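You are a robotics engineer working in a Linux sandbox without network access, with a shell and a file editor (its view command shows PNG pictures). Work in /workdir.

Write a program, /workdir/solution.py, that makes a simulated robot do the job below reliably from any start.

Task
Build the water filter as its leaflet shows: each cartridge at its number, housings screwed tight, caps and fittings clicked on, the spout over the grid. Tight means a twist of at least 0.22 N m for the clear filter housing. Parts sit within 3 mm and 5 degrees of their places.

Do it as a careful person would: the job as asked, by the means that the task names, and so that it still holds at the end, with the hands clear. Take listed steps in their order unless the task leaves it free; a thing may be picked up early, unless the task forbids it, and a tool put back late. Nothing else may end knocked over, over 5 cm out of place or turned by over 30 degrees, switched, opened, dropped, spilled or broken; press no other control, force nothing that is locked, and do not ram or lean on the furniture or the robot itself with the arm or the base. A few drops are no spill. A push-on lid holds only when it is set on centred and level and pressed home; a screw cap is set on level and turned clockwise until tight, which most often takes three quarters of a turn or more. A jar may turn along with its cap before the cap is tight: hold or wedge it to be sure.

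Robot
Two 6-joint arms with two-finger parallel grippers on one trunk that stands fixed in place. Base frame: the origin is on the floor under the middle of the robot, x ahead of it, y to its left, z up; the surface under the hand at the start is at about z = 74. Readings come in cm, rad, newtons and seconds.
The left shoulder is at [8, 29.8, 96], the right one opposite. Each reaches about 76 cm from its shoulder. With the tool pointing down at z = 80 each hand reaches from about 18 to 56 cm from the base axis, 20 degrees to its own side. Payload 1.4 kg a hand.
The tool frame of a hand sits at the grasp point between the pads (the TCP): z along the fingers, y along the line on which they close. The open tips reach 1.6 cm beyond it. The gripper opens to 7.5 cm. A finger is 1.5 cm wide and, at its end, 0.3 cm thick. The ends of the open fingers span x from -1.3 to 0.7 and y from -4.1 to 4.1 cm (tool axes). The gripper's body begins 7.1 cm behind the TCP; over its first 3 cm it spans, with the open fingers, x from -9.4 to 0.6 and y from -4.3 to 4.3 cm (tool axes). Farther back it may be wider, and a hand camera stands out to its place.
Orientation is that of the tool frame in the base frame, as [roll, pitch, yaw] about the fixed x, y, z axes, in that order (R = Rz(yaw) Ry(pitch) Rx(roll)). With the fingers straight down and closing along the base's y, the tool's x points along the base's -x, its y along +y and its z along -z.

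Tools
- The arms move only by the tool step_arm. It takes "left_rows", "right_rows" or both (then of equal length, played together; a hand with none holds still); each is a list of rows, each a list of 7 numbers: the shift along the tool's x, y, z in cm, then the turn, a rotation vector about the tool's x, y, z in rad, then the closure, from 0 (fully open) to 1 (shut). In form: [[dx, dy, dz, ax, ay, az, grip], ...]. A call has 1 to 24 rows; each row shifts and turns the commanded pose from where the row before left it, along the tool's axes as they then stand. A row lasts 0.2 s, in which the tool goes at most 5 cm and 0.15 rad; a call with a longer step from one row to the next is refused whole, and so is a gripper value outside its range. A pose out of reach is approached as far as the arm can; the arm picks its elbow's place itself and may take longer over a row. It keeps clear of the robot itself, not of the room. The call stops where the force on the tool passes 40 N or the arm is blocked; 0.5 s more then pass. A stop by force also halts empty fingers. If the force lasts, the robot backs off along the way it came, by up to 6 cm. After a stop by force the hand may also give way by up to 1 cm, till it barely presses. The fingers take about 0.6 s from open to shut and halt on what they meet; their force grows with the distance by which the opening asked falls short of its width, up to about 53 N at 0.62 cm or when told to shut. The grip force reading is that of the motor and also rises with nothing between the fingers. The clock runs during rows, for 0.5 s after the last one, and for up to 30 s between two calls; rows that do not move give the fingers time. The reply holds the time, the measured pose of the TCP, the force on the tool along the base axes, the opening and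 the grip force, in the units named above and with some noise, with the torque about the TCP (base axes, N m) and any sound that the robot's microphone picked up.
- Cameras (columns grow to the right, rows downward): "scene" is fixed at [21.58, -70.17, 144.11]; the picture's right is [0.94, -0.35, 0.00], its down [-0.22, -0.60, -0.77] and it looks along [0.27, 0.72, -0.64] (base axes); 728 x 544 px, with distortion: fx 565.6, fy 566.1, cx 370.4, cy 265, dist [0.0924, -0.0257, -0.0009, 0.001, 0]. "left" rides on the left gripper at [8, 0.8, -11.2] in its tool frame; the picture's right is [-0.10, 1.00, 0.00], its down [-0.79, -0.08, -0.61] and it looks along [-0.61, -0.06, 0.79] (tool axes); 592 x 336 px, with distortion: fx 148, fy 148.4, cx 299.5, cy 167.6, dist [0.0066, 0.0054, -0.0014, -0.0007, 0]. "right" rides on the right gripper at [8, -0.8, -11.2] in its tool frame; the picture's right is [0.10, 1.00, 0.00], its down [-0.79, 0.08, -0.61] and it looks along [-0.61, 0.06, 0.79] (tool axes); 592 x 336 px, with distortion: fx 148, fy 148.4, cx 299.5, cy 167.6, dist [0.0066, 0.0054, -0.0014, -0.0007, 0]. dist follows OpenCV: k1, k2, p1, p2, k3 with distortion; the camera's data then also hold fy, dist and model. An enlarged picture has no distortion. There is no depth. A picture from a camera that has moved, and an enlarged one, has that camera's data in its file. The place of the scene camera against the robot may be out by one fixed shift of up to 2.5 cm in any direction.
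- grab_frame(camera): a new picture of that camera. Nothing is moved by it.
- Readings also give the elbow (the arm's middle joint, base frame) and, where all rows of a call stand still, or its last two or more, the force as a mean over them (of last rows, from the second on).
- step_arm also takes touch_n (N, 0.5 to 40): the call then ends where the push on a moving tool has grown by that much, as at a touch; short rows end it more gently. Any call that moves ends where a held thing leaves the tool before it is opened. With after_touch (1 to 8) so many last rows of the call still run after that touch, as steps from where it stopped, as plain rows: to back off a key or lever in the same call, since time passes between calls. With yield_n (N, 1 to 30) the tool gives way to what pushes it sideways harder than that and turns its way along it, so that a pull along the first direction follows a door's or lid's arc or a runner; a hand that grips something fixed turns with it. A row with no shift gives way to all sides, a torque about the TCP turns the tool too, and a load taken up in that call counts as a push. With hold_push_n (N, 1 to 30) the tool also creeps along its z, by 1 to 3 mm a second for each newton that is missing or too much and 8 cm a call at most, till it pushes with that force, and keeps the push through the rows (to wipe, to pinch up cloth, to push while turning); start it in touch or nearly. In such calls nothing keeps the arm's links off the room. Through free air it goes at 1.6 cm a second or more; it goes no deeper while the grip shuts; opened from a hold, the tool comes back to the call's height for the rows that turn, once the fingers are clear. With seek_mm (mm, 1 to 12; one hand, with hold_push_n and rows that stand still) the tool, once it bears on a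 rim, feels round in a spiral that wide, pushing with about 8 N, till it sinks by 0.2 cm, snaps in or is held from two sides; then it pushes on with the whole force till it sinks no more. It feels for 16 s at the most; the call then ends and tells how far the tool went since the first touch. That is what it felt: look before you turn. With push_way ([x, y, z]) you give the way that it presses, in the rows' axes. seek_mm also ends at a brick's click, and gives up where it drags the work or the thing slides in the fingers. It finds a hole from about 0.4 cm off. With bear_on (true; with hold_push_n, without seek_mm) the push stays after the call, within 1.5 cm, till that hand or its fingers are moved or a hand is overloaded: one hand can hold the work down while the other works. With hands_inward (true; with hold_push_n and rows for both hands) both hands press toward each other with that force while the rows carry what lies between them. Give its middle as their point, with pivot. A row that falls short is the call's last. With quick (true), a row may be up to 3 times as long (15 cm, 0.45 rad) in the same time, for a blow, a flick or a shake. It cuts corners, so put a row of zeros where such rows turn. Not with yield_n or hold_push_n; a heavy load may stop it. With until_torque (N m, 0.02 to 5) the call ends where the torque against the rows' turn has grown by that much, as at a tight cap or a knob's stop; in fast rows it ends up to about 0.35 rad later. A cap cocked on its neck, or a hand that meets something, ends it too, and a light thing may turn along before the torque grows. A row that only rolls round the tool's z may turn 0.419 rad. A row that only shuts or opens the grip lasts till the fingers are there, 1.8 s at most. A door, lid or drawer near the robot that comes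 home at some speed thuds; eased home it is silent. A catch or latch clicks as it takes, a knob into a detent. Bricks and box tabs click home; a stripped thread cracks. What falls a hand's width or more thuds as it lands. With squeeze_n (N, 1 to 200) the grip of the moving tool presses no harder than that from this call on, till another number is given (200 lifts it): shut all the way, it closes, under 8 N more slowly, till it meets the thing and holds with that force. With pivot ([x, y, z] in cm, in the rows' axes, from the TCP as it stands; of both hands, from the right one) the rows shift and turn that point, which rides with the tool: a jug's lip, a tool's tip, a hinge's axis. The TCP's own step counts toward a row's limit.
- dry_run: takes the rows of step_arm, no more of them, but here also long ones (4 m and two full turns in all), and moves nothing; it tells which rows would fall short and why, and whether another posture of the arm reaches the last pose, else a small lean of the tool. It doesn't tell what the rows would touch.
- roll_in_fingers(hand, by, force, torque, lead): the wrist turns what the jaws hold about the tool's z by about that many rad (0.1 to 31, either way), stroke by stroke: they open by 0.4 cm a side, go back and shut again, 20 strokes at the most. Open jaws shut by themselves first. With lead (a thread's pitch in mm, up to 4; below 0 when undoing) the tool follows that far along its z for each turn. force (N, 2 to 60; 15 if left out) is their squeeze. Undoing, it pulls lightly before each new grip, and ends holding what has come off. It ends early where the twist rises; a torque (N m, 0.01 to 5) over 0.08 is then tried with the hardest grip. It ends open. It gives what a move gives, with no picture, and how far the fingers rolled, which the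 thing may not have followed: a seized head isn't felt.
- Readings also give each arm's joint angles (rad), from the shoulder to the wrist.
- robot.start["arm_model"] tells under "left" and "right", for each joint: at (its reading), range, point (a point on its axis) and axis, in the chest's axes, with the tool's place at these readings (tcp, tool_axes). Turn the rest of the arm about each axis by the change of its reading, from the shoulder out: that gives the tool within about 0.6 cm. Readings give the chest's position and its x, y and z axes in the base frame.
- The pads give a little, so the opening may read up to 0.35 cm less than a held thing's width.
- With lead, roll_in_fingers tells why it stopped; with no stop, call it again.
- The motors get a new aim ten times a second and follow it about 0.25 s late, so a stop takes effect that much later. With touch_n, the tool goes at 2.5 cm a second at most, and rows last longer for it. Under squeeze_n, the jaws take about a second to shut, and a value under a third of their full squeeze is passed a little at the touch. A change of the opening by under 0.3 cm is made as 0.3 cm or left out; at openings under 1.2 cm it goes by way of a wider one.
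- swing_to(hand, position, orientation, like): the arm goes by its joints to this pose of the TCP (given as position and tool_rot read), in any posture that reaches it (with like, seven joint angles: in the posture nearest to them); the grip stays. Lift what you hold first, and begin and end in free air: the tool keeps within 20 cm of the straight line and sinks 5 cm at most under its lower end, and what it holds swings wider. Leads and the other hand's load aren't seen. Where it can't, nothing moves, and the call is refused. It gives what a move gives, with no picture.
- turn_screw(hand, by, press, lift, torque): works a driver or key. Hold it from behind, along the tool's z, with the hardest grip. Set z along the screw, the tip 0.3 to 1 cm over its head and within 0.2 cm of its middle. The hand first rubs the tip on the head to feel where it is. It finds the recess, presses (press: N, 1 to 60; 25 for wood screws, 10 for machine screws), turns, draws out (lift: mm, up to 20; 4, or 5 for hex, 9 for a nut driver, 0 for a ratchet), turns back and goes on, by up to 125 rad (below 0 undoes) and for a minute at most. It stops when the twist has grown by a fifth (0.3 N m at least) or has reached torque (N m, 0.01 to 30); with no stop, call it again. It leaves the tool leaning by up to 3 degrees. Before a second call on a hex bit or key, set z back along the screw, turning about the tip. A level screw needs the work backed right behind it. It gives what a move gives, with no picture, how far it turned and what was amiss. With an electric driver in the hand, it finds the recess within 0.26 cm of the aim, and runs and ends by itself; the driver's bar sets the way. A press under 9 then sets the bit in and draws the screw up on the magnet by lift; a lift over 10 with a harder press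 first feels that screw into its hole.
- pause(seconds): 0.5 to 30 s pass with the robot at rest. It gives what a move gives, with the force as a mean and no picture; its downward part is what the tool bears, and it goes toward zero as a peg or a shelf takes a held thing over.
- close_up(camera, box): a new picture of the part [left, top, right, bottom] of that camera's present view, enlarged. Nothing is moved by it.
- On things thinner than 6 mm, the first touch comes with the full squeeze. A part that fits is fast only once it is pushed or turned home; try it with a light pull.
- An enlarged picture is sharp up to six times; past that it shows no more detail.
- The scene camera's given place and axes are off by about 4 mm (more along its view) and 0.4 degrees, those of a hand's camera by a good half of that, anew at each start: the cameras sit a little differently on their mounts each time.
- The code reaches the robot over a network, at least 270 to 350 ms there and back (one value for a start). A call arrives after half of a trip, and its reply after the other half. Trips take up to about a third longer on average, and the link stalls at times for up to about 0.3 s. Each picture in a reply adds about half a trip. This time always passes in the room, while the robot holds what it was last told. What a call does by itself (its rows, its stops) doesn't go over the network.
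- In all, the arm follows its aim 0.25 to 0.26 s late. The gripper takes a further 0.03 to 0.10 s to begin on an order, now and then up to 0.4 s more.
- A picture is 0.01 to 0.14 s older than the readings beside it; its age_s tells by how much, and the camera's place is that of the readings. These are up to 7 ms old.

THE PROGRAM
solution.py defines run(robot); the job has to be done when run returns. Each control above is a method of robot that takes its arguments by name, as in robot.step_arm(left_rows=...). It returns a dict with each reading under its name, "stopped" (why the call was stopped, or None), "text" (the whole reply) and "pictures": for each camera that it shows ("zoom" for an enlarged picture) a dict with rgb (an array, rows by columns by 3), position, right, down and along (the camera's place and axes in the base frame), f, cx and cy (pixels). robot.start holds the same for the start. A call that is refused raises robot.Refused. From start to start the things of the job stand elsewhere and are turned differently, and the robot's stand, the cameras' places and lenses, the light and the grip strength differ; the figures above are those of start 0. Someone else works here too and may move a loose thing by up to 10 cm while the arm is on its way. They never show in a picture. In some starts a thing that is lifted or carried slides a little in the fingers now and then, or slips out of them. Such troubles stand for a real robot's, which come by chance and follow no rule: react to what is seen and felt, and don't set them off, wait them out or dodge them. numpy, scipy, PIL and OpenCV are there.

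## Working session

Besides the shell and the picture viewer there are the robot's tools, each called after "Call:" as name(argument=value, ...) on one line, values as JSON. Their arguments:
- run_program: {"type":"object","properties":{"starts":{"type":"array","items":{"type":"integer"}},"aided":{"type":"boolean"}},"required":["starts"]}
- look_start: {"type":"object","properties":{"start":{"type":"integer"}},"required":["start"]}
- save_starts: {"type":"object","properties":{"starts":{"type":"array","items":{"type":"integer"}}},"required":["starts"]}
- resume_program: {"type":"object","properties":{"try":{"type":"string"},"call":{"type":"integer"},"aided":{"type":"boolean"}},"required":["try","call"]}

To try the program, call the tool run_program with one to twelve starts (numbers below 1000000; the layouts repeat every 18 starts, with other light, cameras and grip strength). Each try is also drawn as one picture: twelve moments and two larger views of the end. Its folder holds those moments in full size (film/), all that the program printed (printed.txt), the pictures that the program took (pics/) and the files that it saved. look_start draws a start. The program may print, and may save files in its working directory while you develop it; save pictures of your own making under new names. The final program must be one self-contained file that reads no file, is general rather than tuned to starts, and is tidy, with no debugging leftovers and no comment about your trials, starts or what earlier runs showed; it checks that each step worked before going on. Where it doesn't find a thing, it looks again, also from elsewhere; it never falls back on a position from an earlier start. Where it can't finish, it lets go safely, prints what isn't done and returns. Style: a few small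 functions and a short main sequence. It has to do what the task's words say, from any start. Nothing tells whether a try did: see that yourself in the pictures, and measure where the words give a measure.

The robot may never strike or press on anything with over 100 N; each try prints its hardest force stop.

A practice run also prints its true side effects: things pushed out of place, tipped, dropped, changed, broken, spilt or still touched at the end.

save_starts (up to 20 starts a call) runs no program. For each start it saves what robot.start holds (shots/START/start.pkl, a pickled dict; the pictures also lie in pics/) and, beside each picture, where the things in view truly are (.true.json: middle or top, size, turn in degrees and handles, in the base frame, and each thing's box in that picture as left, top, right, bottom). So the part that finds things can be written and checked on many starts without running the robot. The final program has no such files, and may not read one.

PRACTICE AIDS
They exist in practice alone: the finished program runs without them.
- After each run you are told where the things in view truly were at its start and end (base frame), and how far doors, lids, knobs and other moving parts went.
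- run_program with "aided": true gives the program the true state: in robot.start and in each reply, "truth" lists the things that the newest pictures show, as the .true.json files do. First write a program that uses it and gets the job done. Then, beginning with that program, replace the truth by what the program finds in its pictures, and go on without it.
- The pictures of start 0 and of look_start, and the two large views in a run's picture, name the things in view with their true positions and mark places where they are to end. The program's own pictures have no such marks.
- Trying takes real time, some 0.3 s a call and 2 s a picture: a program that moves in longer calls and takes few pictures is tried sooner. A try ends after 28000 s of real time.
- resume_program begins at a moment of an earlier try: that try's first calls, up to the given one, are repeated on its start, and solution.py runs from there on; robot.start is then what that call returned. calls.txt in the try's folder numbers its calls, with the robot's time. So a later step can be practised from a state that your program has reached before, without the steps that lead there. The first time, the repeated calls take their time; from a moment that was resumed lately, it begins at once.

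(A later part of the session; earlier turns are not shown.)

View /workdir/pics/ov0.png

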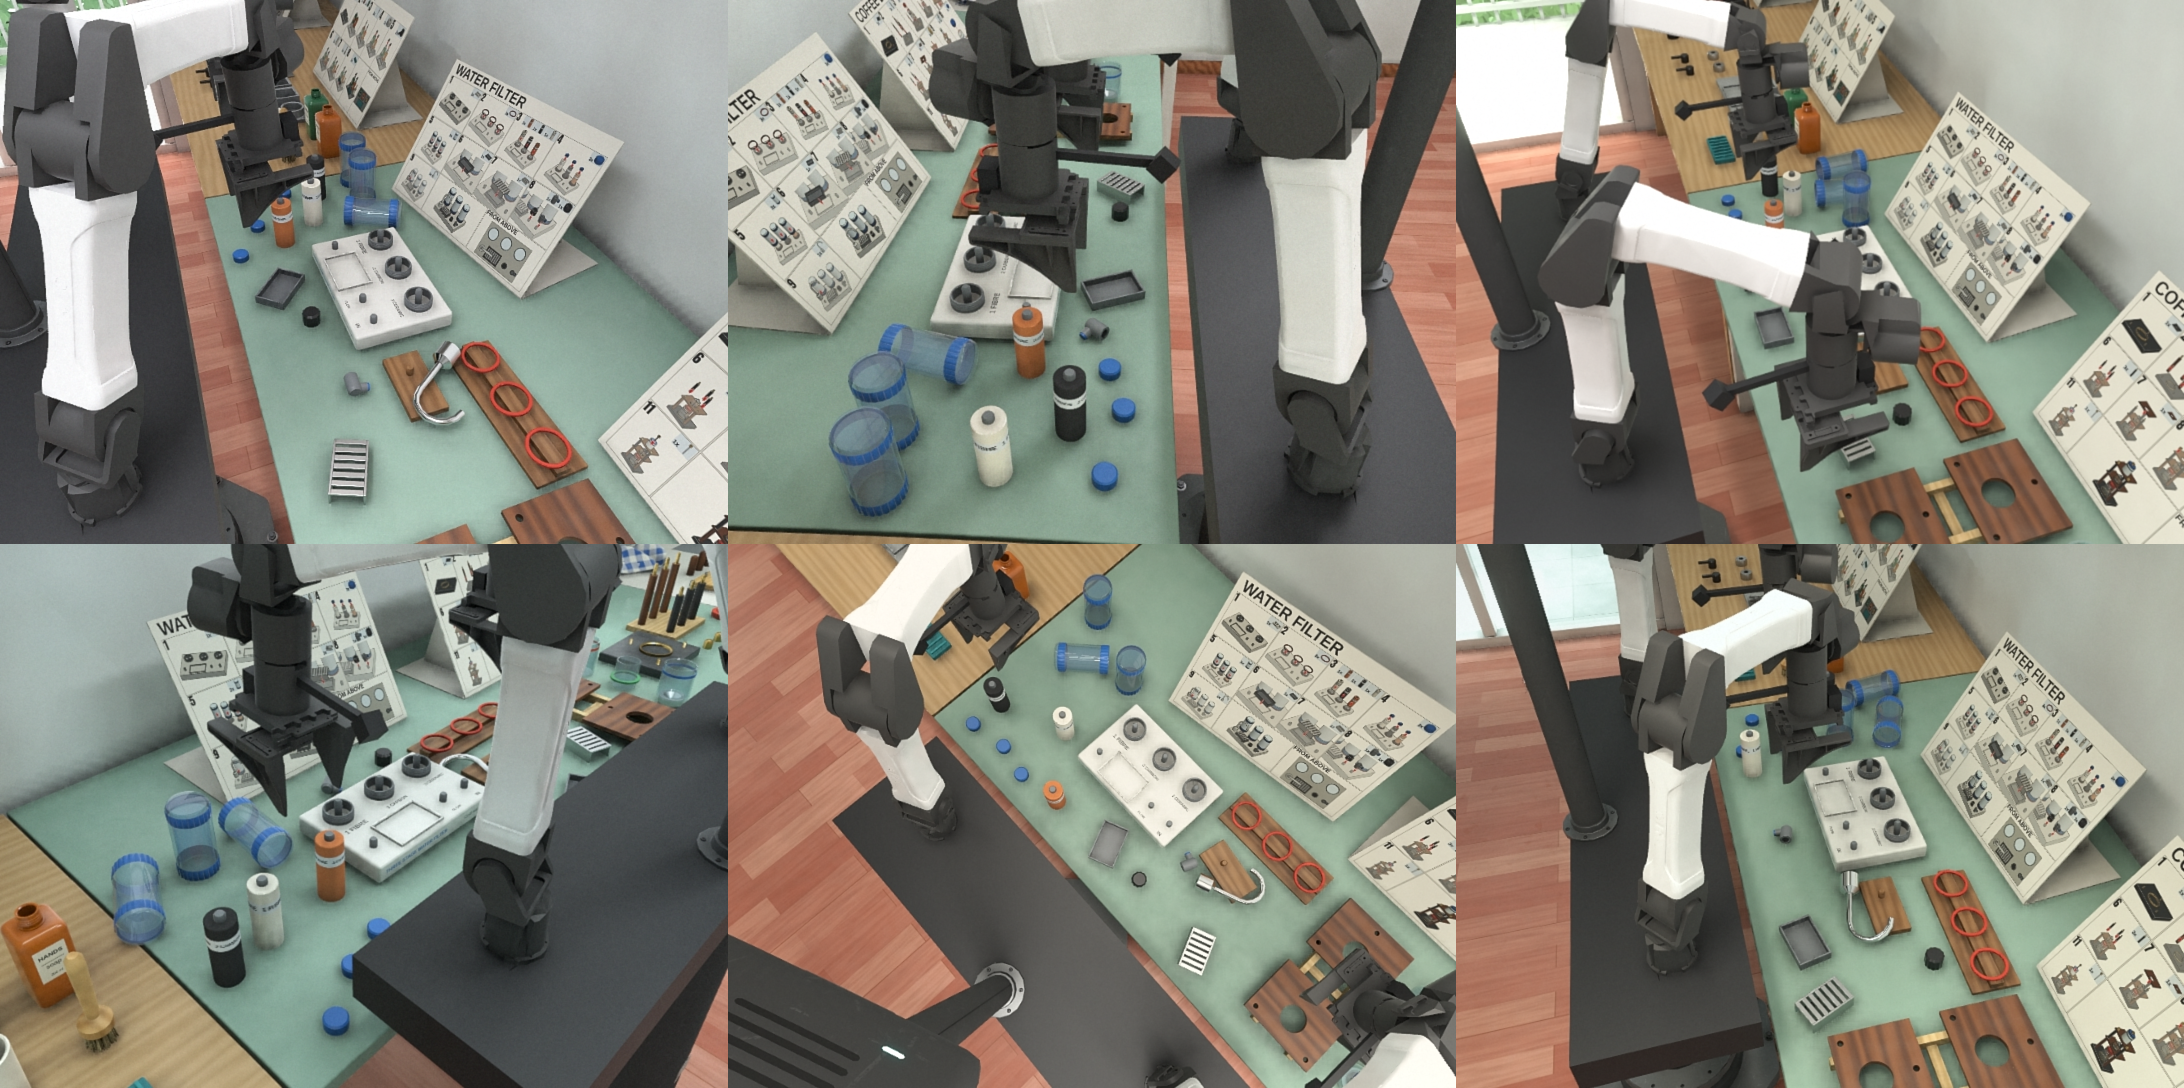

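View /workdir/pics/ov1.png

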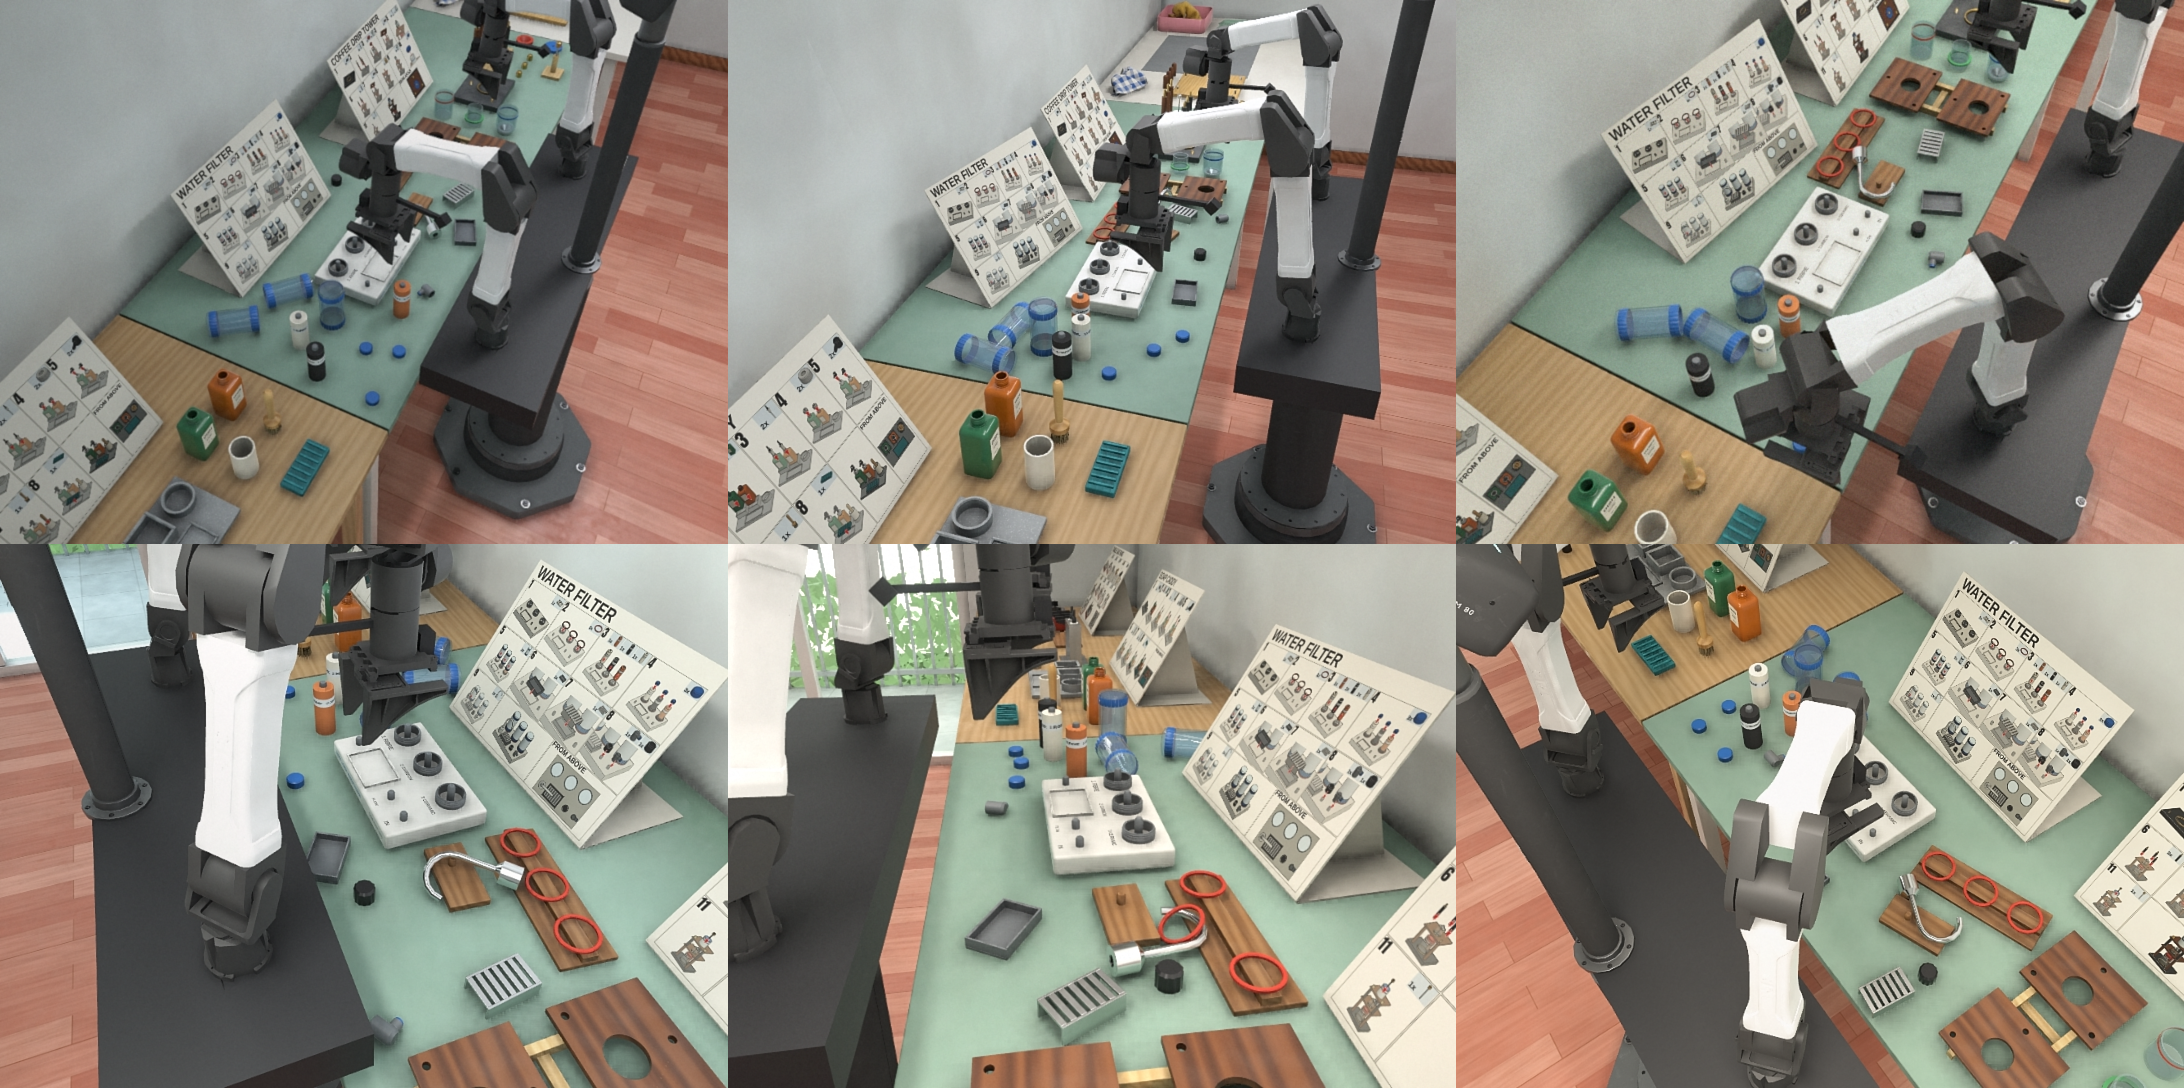

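View /workdir/pics/ov2.png

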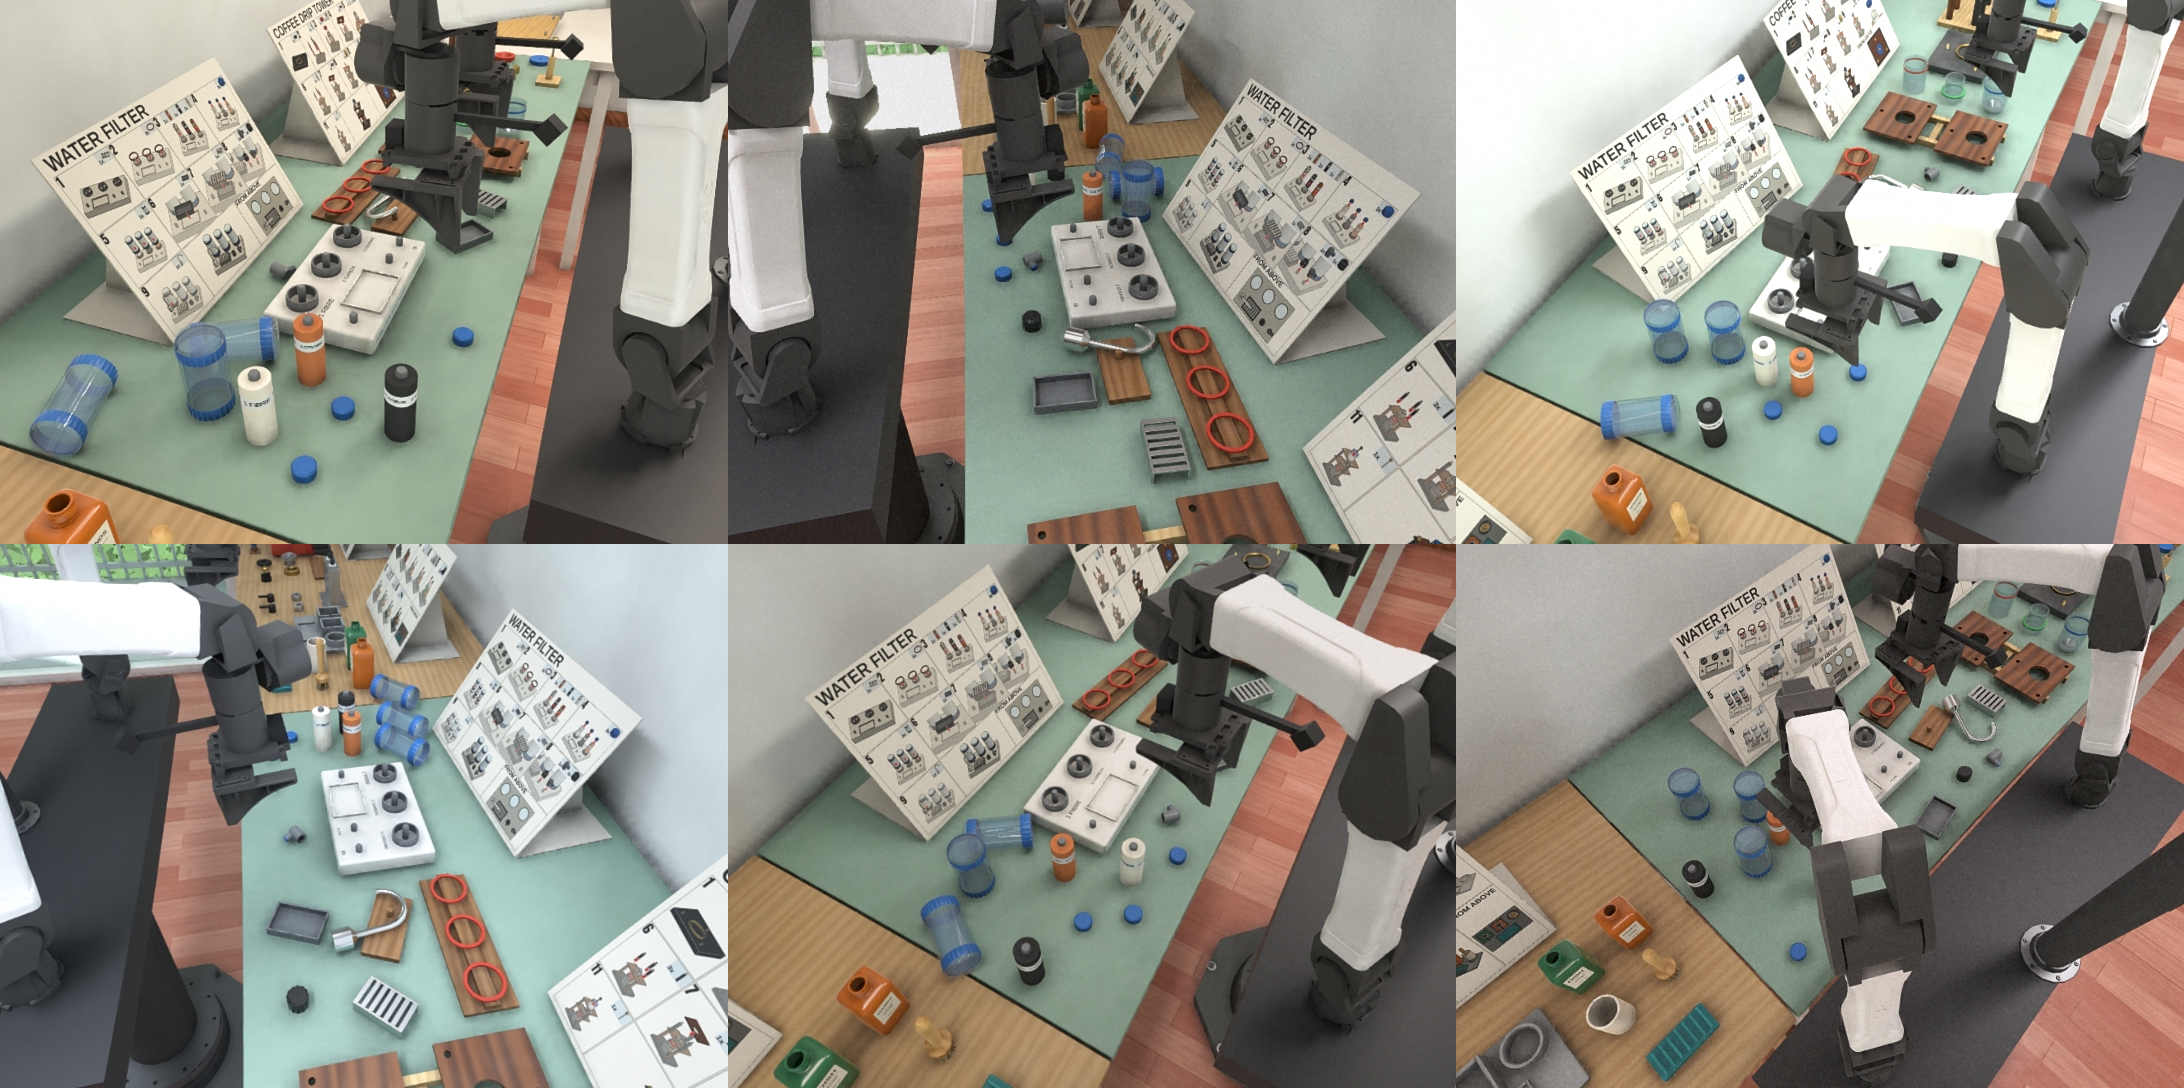

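```bash
cd /workdir
cat > solution.py <<'E'
import numpy as np, time, os, sys, pickle
from scipy.spatial.transform import Rotation as Rot
def run(robot):
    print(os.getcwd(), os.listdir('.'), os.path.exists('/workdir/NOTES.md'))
    t=time.time()
    def step(**k):
        nonlocal t
        r=robot.step_arm(**k)
        print('real %.2f'%(time.time()-t), list(r['pictures']), r['time_s'], r['left_position'], r['left_tool_rot'], r['left_joint angles'], r['left_ft_force'], r['left_gripper_width'], r['stopped']); t=time.time()
        return r
    r=step(left_rows=[[0,0,0,0,0,0,0]]*2)
    print(r['text'])
    for i in range(3): r=step(left_rows=[[0,0,0,0,0,0,0]]*2)
    r=step(left_rows=[[-1,0,0,0,0,0,0]]*10)
    r=step(left_rows=[[0,0,0,0,0,0,0]]*4)
    r=step(left_rows=[[1,0,0,0,0,0,0]]*10)
    r=step(left_rows=[[0,0,0,0,0,0,0]]*4)
    for i in range(8): r=step(left_rows=[[0,0.1,0,0,0,0,0]])
    for i in range(8): r=step(left_rows=[[0,-0.1,0,0,0,0,0]])
    for i in range(8): r=step(left_rows=[[0.1,0,0,0,0,0,0]])
    for i in range(8): r=step(left_rows=[[0,0,0.1,0,0,0,0]])
    r=step(left_rows=[[0,0,0,0,0,0,0]]*24)
    r=robot.dry_run(left_rows=[[-40,0,10,0,0,0,0]])
    print(r)
    t=time.time()
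    r=robot.grab_frame(camera='left'); print('grab',time.time()-t, r['text'], r.keys());t=time.time()
    r=robot.close_up(camera='left',box=[200,100,400,250]); print('zoom',time.time()-t, r['text'], r['pictures']['zoom']['rgb'].shape);t=time.time()
    r=robot.close_up(camera='left',box=[0,0,592,336]); print('zoom',time.time()-t, r['text'], {k:(v if k!='rgb' else v.shape) for k,v in r['pictures']['zoom'].items()});t=time.time()
    r=robot.close_up(camera='left',box=[0,0,200,100]); print('zoom',time.time()-t, r['text'], {k:(v if k!='rgb' else v.shape) for k,v in r['pictures']['zoom'].items()});t=time.time()
    r=robot.pause(seconds=1); print(r['text'])
    r=robot.swing_to(hand='left',position=[35,20,95],orientation=[np.pi,0.4,np.pi]); print(time.time()-t,r['text'])
    r=step(left_rows=[[0,0,0,0,0,0,1]]*1)
    r=step(left_rows=[[0,0,0,0,0,0,.5]]*1)
E
```

```text
(no output)
```

Call:
run_program(starts=[0])

```text
start 0: the program ran to its end; ended at 59 s after 50 calls; force stops 0; side effects: none; picture: runs/003_start0/film.png
truly, at the start (base frame, cm): red seal ring middle [57.2, -20.2, 76.0], turned -87.0 degrees; white filter cartridge middle [43.6, 26.3, 79.1], turned 63.0 degrees; red seal ring middle [57.5, -28.6, 76.0], turned -87.0 degrees; black filter cartridge middle [47.0, 35.1, 79.1], turned 24.0 degrees; red seal ring middle [57.9, -37.0, 76.0], turned -87.0 degrees; orange filter cartridge middle [36.3, 21.2, 79.1], turned -160.0 degrees; grey drip dish middle [32.1, 7.4, 74.8], turned -131.0 degrees; steel drip grid middle [32.3, -30.7, 75.1], turned -113.0 degrees; blue end cap middle [32.1, 27.7, 74.7], turned -169.0 degrees; clear filter housing middle [55.0, 21.2, 76.9], turned 89.0 degrees; blue end cap middle [27.1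, 19.1, 74.7], turned 35.0 degrees; clear filter housing middle [56.0, 30.4, 79.8], turned -76.0 degrees; blue end cap middle [40.2, 37.8, 74.7], turned -174.0 degrees; clear filter housing middle [56.5, 38.3, 79.8], turned -90.0 degrees; curved spout middle [49.6, -23.6, 76.1], turned -57.0 degrees; black flow knob middle [35.2, -1.8, 75.2], turned -105.0 degrees
truly, at the end (base frame, cm): red seal ring middle [57.2, -20.2, 76.0], turned -87.0 degrees; white filter cartridge middle [43.6, 26.3, 79.1], turned 63.0 degrees; red seal ring middle [57.5, -28.6, 76.0], turned -87.0 degrees; black filter cartridge middle [47.0, 35.1, 79.1], turned 24.0 degrees; red seal ring middle [57.9, -37.0, 76.0], turned -87.0 degrees; orange filter cartridge middle [36.3, 21.2, 79.1], turned -160.0 degrees; grey drip dish middle [32.1, 7.4, 74.8], turned -131.0 degrees; steel drip grid middle [32.3, -30.7, 75.1], turned -113.0 degrees; blue end cap middle [32.1, 27.7, 74.7], turned -169.0 degrees; clear filter housing middle [55.0, 21.2, 76.9], turned 89.0 degrees; blue end cap middle [27.1, 19.1, 74.7], turned 35.0 degrees; clear filter housing middle [56.0, 30.4, 79.8], turned -76.0 degrees; blue end cap middle [40.2, 37.8, 74.7], turned -174.0 degrees; clear filter housing middle [56.5, 38.3, 79.8], turned -90.0 degrees; curved spout middle [49.6, -23.6, 76.1], turned -57.0 degrees; black flow knob middle [35.2, -1.8, 75.2], turned -105.0 degrees
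462295055389404 2.24 times; it has an f, cx and cy of its own (335, 592, 3)
zoom 0.6017484664916992 1.02 times; it has an f, cx and cy of its own {'position': array([ 18.49,  27.57, 112.3 ]), 'right': array([ 0.1122,  0.9936, -0.0106]), 'down': array([ 0.7833, -0.0819,  0.6163]), 'along': array([ 0.6115, -0.0775, -0.7875]), 'f': 150.3, 'cx': 297.7, 'cy': 166.1, 'age_s': 0.014, 'rgb': (335, 592, 3)}
zoom 0.5314431190490723 3.30 times; it has an f, cx and cy of its own {'position': array([ 18.48,  27.57, 112.3 ]), 'right': array([ 0.1122,  0.9936, -0.0106]), 'down': array([ 0.7833, -0.0819,  0.6163]), 'along': array([ 0.6115, -0.0775, -0.7875]), 'f': 489.1, 'cx': 906.2, 'cy': 535.5, 'age_s': 0.042, 'rgb': (335, 592, 3)}
time_s: 55.4
left_position: [26.55, 26.61, 101.09]
left_tool_rot: [-3.131, 0.005, 3.128]
left_ft_force: [1.2, -0.7, 0.9]
left_mean force: [1.58, -0.05, 0.39]
left_ft_torque: [-0.01, -0.01, -0.01]
left_gripper_width: 7.5
left_finger_force: 0.1
left_joint angles: [0.131, -0.077, 0.0, 1.775, 1.436, 1.56, 0.117]
left_elbow: [6.01, 30.02, 122.29]
right_position: [27.29, -2.49, 99.89]
right_tool_rot: [3.138, 0.007, -3.129]
right_ft_force: [-0.7, 0.0, -0.4]
right_mean force: [-0.05, -0.13, -0.12]
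right_ft_torque: [-0.04, -0.01, 0.01]
right_gripper_width: 7.5
right_finger_force: 0.0
right_joint angles: [0.822, 0.41, 0.0, 1.251, 1.471, 1.573, 0.808]
right_elbow: [14.5, -20.81, 120.19]
chest position: [0.01, -0.01, 95.99]
chest axes: [[1.0, 0.0, 0.0], [0.0, 1.0, 0.0], [0.0, 0.0, 1.0]]
1.654038429260254 time_s: 56.6
left_position: [33.7, 20.26, 94.98]
left_tool_rot: [3.138, 0.342, 3.11]
left_ft_force: [-0.3, -0.7, 1.2]
left_ft_torque: [0.02, 0.08, -0.04]
left_gripper_width: 7.5
left_finger_force: 0.1
left_joint angles: [0.356, -0.052, 0.0, 1.991, 0.878, 1.682, 0.307]
left_elbow: [6.6, 29.79, 122.39]
right_position: [27.3, -2.5, 99.89]
right_tool_rot: [3.138, 0.007, -3.129]
right_ft_force: [0.2, 0.2, -1.6]
right_ft_torque: [0.02, 0.02, -0.02]
right_gripper_width: 7.5
right_finger_force: 0.0
right_joint angles: [0.822, 0.41, 0.0, 1.251, 1.471, 1.573, 0.808]
right_elbow: [14.5, -20.81, 120.19]
chest position: [0.01, -0.01, 95.99]
chest axes: [[1.0, 0.0, 0.0], [0.0, 1.0, 0.0], [0.0, 0.0, 1.0]]
real 2.74 [] 58.1 [34.81, 19.93, 94.98] [-3.14, 0.393, 3.133] [0.361, -0.052, 0.0, 2.0, 0.822, 1.702, 0.326] [0.1, -0.4, 1.1] 0.0 None
real 0.65 [] 59.3 [34.86, 20.01, 94.98] [-3.138, 0.394, 3.136] [0.358, -0.052, 0.0, 2.0, 0.82, 1.7, 0.326] [0.4, -0.7, 0.6] 3.8 None
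```

```bash
cd /workdir; cat runs/003*/printed.txt; ls runs/003*/pics | wc -l
```

```text
/workdir/runs/003_start0 ['.link', 'solution.py', 'printed.txt', 'pics'] True
real 0.66 [] 1.1 [29.19, 26.53, 102.0] [-3.131, 0.006, 3.133] [0.12, 0.026, 0.0, 1.639, 1.47, 1.56, 0.112] [0.0, -0.5, 0.2] 7.5 None
time_s: 1.1
left_position: [29.19, 26.53, 102.0]
left_tool_rot: [-3.131, 0.006, 3.133]
left_ft_force: [0.0, -0.5, 0.2]
left_mean force: [-0.09, 0.17, -0.03]
left_ft_torque: [-0.01, -0.01, 0.0]
left_gripper_width: 7.5
left_finger_force: 0.0
left_joint angles: [0.12, 0.026, 0.0, 1.639, 1.47, 1.56, 0.112]
left_elbow: [8.7, 29.69, 122.41]
right_position: [27.29, -2.51, 99.89]
right_tool_rot: [3.138, 0.007, -3.129]
right_ft_force: [0.1, -0.5, 0.8]
right_mean force: [-0.14, -0.26, 0.22]
right_ft_torque: [0.0, -0.01, -0.02]
right_gripper_width: 7.5
right_finger_force: 0.0
right_joint angles: [0.822, 0.41, 0.0, 1.253, 1.471, 1.573, 0.808]
right_elbow: [14.5, -20.81, 120.19]
left joints allow a turn about the tool's z of: [2.269, -2.094]
chest position: [0.01, -0.01, 95.99]
chest axes: [[1.0, 0.0, 0.0], [0.0, 1.0, 0.0], [0.0, 0.0, 1.0]]
real 0.64 [] 2.3 [29.19, 26.53, 102.0] [-3.131, 0.006, 3.133] [0.12, 0.026, 0.0, 1.639, 1.47, 1.56, 0.112] [-1.2, 0.2, -1.0] 7.5 None
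real 0.68 [] 3.5 [29.19, 26.53, 102.0] [-3.131, 0.006, 3.133] [0.12, 0.026, 0.0, 1.639, 1.47, 1.56, 0.112] [-0.1, 1.1, -0.3] 7.5 None
real 0.68 [] 4.8 [29.19, 26.53, 102.0] [-3.131, 0.006, 3.133] [0.12, 0.026, 0.0, 1.639, 1.47, 1.56, 0.112] [0.1, 0.4, -0.7] 7.5 None
real 1.48 [] 7.4 [37.58, 26.37, 102.0] [-3.129, 0.013, -3.142] [0.096, 0.356, 0.0, 1.243, 1.529, 1.56, 0.096] [-2.9, 0.5, -1.9] 7.5 None
real 1.22 [] 9.0 [37.59, 26.37, 102.0] [-3.131, 0.013, -3.142] [0.096, 0.356, 0.0, 1.241, 1.531, 1.56, 0.096] [-3.5, -0.1, -2.2] 7.5 None
real 1.57 [] 11.8 [27.53, 26.52, 101.85] [-3.131, 0.005, 3.125] [0.129, -0.037, 0.0, 1.707, 1.464, 1.56, 0.112] [2.1, 0.6, 2.4] 7.5 None
real 0.88 [] 13.4 [27.5, 26.52, 101.85] [-3.131, 0.005, 3.125] [0.129, -0.037, 0.0, 1.709, 1.464, 1.56, 0.112] [1.5, 0.6, 2.0] 7.5 None
real 0.90 [] 14.4 [27.48, 26.64, 101.84] [-3.131, 0.005, 3.129] [0.124, -0.04, 0.0, 1.71, 1.464, 1.56, 0.112] [2.4, 0.7, 0.9] 7.5 None
real 0.58 [] 15.4 [27.48, 26.64, 101.84] [-3.131, 0.005, 3.129] [0.124, -0.04, 0.0, 1.71, 1.464, 1.56, 0.112] [0.8, 0.0, 0.3] 7.5 None
real 0.59 [] 16.4 [27.42, 26.74, 101.84] [-3.132, 0.005, 3.133] [0.12, -0.042, 0.0, 1.714, 1.464, 1.56, 0.112] [1.8, -0.7, 0.7] 7.5 None
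real 0.61 [] 17.4 [27.43, 26.89, 101.81] [-3.131, 0.005, 3.138] [0.113, -0.044, 0.0, 1.716, 1.463, 1.56, 0.11] [2.2, -1.3, 0.8] 7.5 None
real 0.57 [] 18.5 [27.42, 26.92, 101.84] [-3.131, 0.007, 3.138] [0.112, -0.044, 0.0, 1.716, 1.463, 1.56, 0.11] [1.3, -0.4, 0.2] 7.5 None
real 0.85 [] 19.5 [27.45, 27.07, 101.78] [-3.131, 0.007, 3.14] [0.106, -0.044, 0.0, 1.716, 1.463, 1.56, 0.105] [2.9, -0.3, 0.9] 7.5 None
real 0.58 [] 20.5 [27.44, 27.23, 101.83] [-3.131, 0.007, 3.14] [0.101, -0.044, 0.0, 1.716, 1.463, 1.56, 0.099] [1.6, -0.7, 0.8] 7.5 None
real 0.56 [] 21.5 [27.43, 27.24, 101.83] [-3.131, 0.007, 3.14] [0.101, -0.044, 0.0, 1.716, 1.463, 1.56, 0.099] [1.7, -0.9, 1.0] 7.5 None
real 0.56 [] 22.5 [27.43, 27.2, 101.83] [-3.131, 0.007, 3.138] [0.103, -0.044, 0.0, 1.716, 1.463, 1.56, 0.099] [-1.2, -0.4, -1.0] 7.5 None
real 0.61 [] 23.5 [27.44, 27.15, 101.82] [-3.131, 0.007, 3.136] [0.105, -0.044, 0.0, 1.716, 1.463, 1.56, 0.099] [0.1, -0.1, 0.1] 7.5 None
real 0.89 [] 24.6 [27.44, 27.12, 101.82] [-3.131, 0.007, 3.136] [0.106, -0.044, 0.0, 1.716, 1.463, 1.56, 0.099] [0.4, -0.8, 0.0] 7.5 None
real 0.58 [] 25.6 [27.42, 27.01, 101.84] [-3.131, 0.007, 3.131] [0.11, -0.044, 0.0, 1.716, 1.463, 1.56, 0.101] [1.6, -0.2, 1.4] 7.5 None
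real 0.61 [] 26.6 [27.41, 26.94, 101.82] [-3.131, 0.007, 3.128] [0.113, -0.044, 0.0, 1.716, 1.463, 1.56, 0.101] [1.1, 0.4, 0.7] 7.5 None
real 0.56 [] 27.6 [27.4, 26.87, 101.8] [-3.131, 0.007, 3.126] [0.117, -0.045, 0.0, 1.716, 1.463, 1.56, 0.101] [1.0, 0.3, 0.5] 7.5 None
real 0.56 [] 28.6 [27.37, 26.75, 101.84] [-3.131, 0.007, 3.126] [0.12, -0.045, 0.0, 1.716, 1.463, 1.56, 0.105] [0.7, 0.3, 0.6] 7.5 None
real 0.91 [] 29.6 [27.45, 26.66, 101.92] [-3.13, 0.01, 3.126] [0.124, -0.044, 0.0, 1.712, 1.463, 1.56, 0.108] [-1.8, 1.0, -1.6] 7.5 None
real 0.58 [] 30.6 [27.42, 26.61, 101.9] [-3.13, 0.01, 3.126] [0.127, -0.045, 0.0, 1.712, 1.463, 1.56, 0.11] [1.2, -0.6, 1.7] 7.5 None
real 0.60 [] 31.6 [27.34, 26.57, 101.88] [-3.13, 0.009, 3.126] [0.127, -0.047, 0.0, 1.716, 1.463, 1.56, 0.112] [2.6, 1.0, 1.3] 7.5 None
real 0.61 [] 32.6 [27.22, 26.56, 101.86] [-3.13, 0.009, 3.126] [0.129, -0.051, 0.0, 1.721, 1.463, 1.56, 0.113] [2.9, -0.5, 0.9] 7.5 None
real 0.60 [] 33.7 [27.1, 26.58, 101.84] [-3.129, 0.007, 3.125] [0.129, -0.056, 0.0, 1.724, 1.463, 1.56, 0.113] [2.9, 0.2, 0.9] 7.5 None
real 0.86 [] 34.7 [26.96, 26.58, 101.84] [-3.129, 0.007, 3.125] [0.131, -0.059, 0.0, 1.73, 1.463, 1.56, 0.113] [2.3, 0.0, 0.5] 7.5 None
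real 0.59 [] 35.7 [26.96, 26.58, 101.84] [-3.129, 0.007, 3.125] [0.131, -0.059, 0.0, 1.73, 1.463, 1.56, 0.115] [2.8, 0.0, 0.2] 7.5 None
real 0.60 [] 36.7 [26.81, 26.6, 101.86] [-3.129, 0.009, 3.127] [0.129, -0.066, 0.0, 1.735, 1.463, 1.56, 0.115] [1.2, 0.7, 0.7] 7.5 None
real 0.60 [] 37.7 [26.73, 26.57, 101.86] [-3.129, 0.01, 3.126] [0.131, -0.072, 0.0, 1.738, 1.463, 1.56, 0.115] [2.3, 0.1, 1.1] 7.5 None
real 0.58 [] 38.7 [26.56, 26.55, 101.66] [-3.131, 0.003, 3.126] [0.133, -0.072, 0.0, 1.749, 1.461, 1.56, 0.117] [1.3, 0.5, 0.9] 7.5 None
real 0.95 [] 39.8 [26.63, 26.56, 101.64] [-3.131, 0.007, 3.126] [0.133, -0.072, 0.0, 1.749, 1.457, 1.56, 0.117] [1.9, 0.1, 1.8] 7.5 None
real 0.55 [] 40.8 [26.62, 26.64, 101.49] [-3.131, 0.005, 3.13] [0.129, -0.072, 0.0, 1.756, 1.452, 1.56, 0.117] [2.9, -0.1, 2.1] 7.5 None
real 0.53 [] 41.8 [26.63, 26.6, 101.4] [-3.131, 0.005, 3.128] [0.131, -0.073, 0.0, 1.759, 1.449, 1.56, 0.117] [2.6, -0.3, 1.5] 7.5 None
real 0.53 [] 42.8 [26.63, 26.57, 101.35] [-3.131, 0.005, 3.128] [0.131, -0.073, 0.0, 1.763, 1.447, 1.56, 0.117] [1.5, 0.0, 1.3] 7.5 None
real 0.53 [] 43.8 [26.61, 26.59, 101.27] [-3.131, 0.005, 3.128] [0.131, -0.073, 0.0, 1.765, 1.443, 1.56, 0.117] [1.7, 0.0, 1.5] 7.5 None
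real 0.79 [] 44.8 [26.66, 26.57, 101.21] [-3.131, 0.005, 3.128] [0.131, -0.073, 0.0, 1.768, 1.44, 1.56, 0.117] [1.3, 0.1, 0.8] 7.5 None
real 0.54 [] 45.8 [26.57, 26.6, 101.11] [-3.131, 0.005, 3.128] [0.131, -0.075, 0.0, 1.773, 1.438, 1.56, 0.117] [2.4, -0.8, 0.5] 7.5 None
real 2.77 [] 51.4 [26.56, 26.61, 101.1] [-3.131, 0.005, 3.128] [0.131, -0.077, 0.0, 1.775, 1.436, 1.56, 0.117] [2.5, 0.1, 0.6] 7.5 None
{'stopped': None, 'text': 'left hand would fall short: row 1 (row 1: joint 4 at its end (1 is at the shoulder); short by 20.3 cm and 0.0 rad; no clear posture reaches the last pose from here)', 'left hand would fall short': 'row 1 (row 1: joint 4 at its end (1 is at the shoulder); short by 20.3 cm and 0.0 rad; no clear posture reaches the last pose from here)', 'pictures': {}}
grab 0.6043910980224609 taken dict_keys(['stopped', 'text', 'taken', 'pictures'])
zoom 0.6462295055389404 2.24 times; it has an f, cx and cy of its own (335, 592, 3)
zoom 0.6017484664916992 1.02 times; it has an f, cx and cy of its own {'position': array([ 18.49,  27.57, 112.3 ]), 'right': array([ 0.1122,  0.9936, -0.0106]), 'down': array([ 0.7833, -0.0819,  0.6163]), 'along': array([ 0.6115, -0.0775, -0.7875]), 'f': 150.3, 'cx': 297.7, 'cy': 166.1, 'age_s': 0.014, 'rgb': (335, 592, 3)}
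zoom 0.5314431190490723 3.30 times; it has an f, cx and cy of its own {'position': array([ 18.48,  27.57, 112.3 ]), 'right': array([ 0.1122,  0.9936, -0.0106]), 'down': array([ 0.7833, -0.0819,  0.6163]), 'along': array([ 0.6115, -0.0775, -0.7875]), 'f': 489.1, 'cx': 906.2, 'cy': 535.5, 'age_s': 0.042, 'rgb': (335, 592, 3)}
time_s: 55.4
left_position: [26.55, 26.61, 101.09]
left_tool_rot: [-3.131, 0.005, 3.128]
left_ft_force: [1.2, -0.7, 0.9]
left_mean force: [1.58, -0.05, 0.39]
left_ft_torque: [-0.01, -0.01, -0.01]
left_gripper_width: 7.5
left_finger_force: 0.1
left_joint angles: [0.131, -0.077, 0.0, 1.775, 1.436, 1.56, 0.117]
left_elbow: [6.01, 30.02, 122.29]
right_position: [27.29, -2.49, 99.89]
right_tool_rot: [3.138, 0.007, -3.129]
right_ft_force: [-0.7, 0.0, -0.4]
right_mean force: [-0.05, -0.13, -0.12]
right_ft_torque: [-0.04, -0.01, 0.01]
right_gripper_width: 7.5
right_finger_force: 0.0
right_joint angles: [0.822, 0.41, 0.0, 1.251, 1.471, 1.573, 0.808]
right_elbow: [14.5, -20.81, 120.19]
chest position: [0.01, -0.01, 95.99]
chest axes: [[1.0, 0.0, 0.0], [0.0, 1.0, 0.0], [0.0, 0.0, 1.0]]
1.654038429260254 time_s: 56.6
left_position: [33.7, 20.26, 94.98]
left_tool_rot: [3.138, 0.342, 3.11]
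left_ft_force: [-0.3, -0.7, 1.2]
left_ft_torque: [0.02, 0.08, -0.04]
left_gripper_width: 7.5
left_finger_force: 0.1
left_joint angles: [0.356, -0.052, 0.0, 1.991, 0.878, 1.682, 0.307]
left_elbow: [6.6, 29.79, 122.39]
right_position: [27.3, -2.5, 99.89]
right_tool_rot: [3.138, 0.007, -3.129]
right_ft_force: [0.2, 0.2, -1.6]
right_ft_torque: [0.02, 0.02, -0.02]
right_gripper_width: 7.5
right_finger_force: 0.0
right_joint angles: [0.822, 0.41, 0.0, 1.251, 1.471, 1.573, 0.808]
right_elbow: [14.5, -20.81, 120.19]
chest position: [0.01, -0.01, 95.99]
chest axes: [[1.0, 0.0, 0.0], [0.0, 1.0, 0.0], [0.0, 0.0, 1.0]]
real 2.74 [] 58.1 [34.81, 19.93, 94.98] [-3.14, 0.393, 3.133] [0.361, -0.052, 0.0, 2.0, 0.822, 1.702, 0.326] [0.1, -0.4, 1.1] 0.0 None
real 0.65 [] 59.3 [34.86, 20.01, 94.98] [-3.138, 0.394, 3.136] [0.358, -0.052, 0.0, 2.0, 0.82, 1.7, 0.326] [0.4, -0.7, 0.6] 3.8 None
14
```

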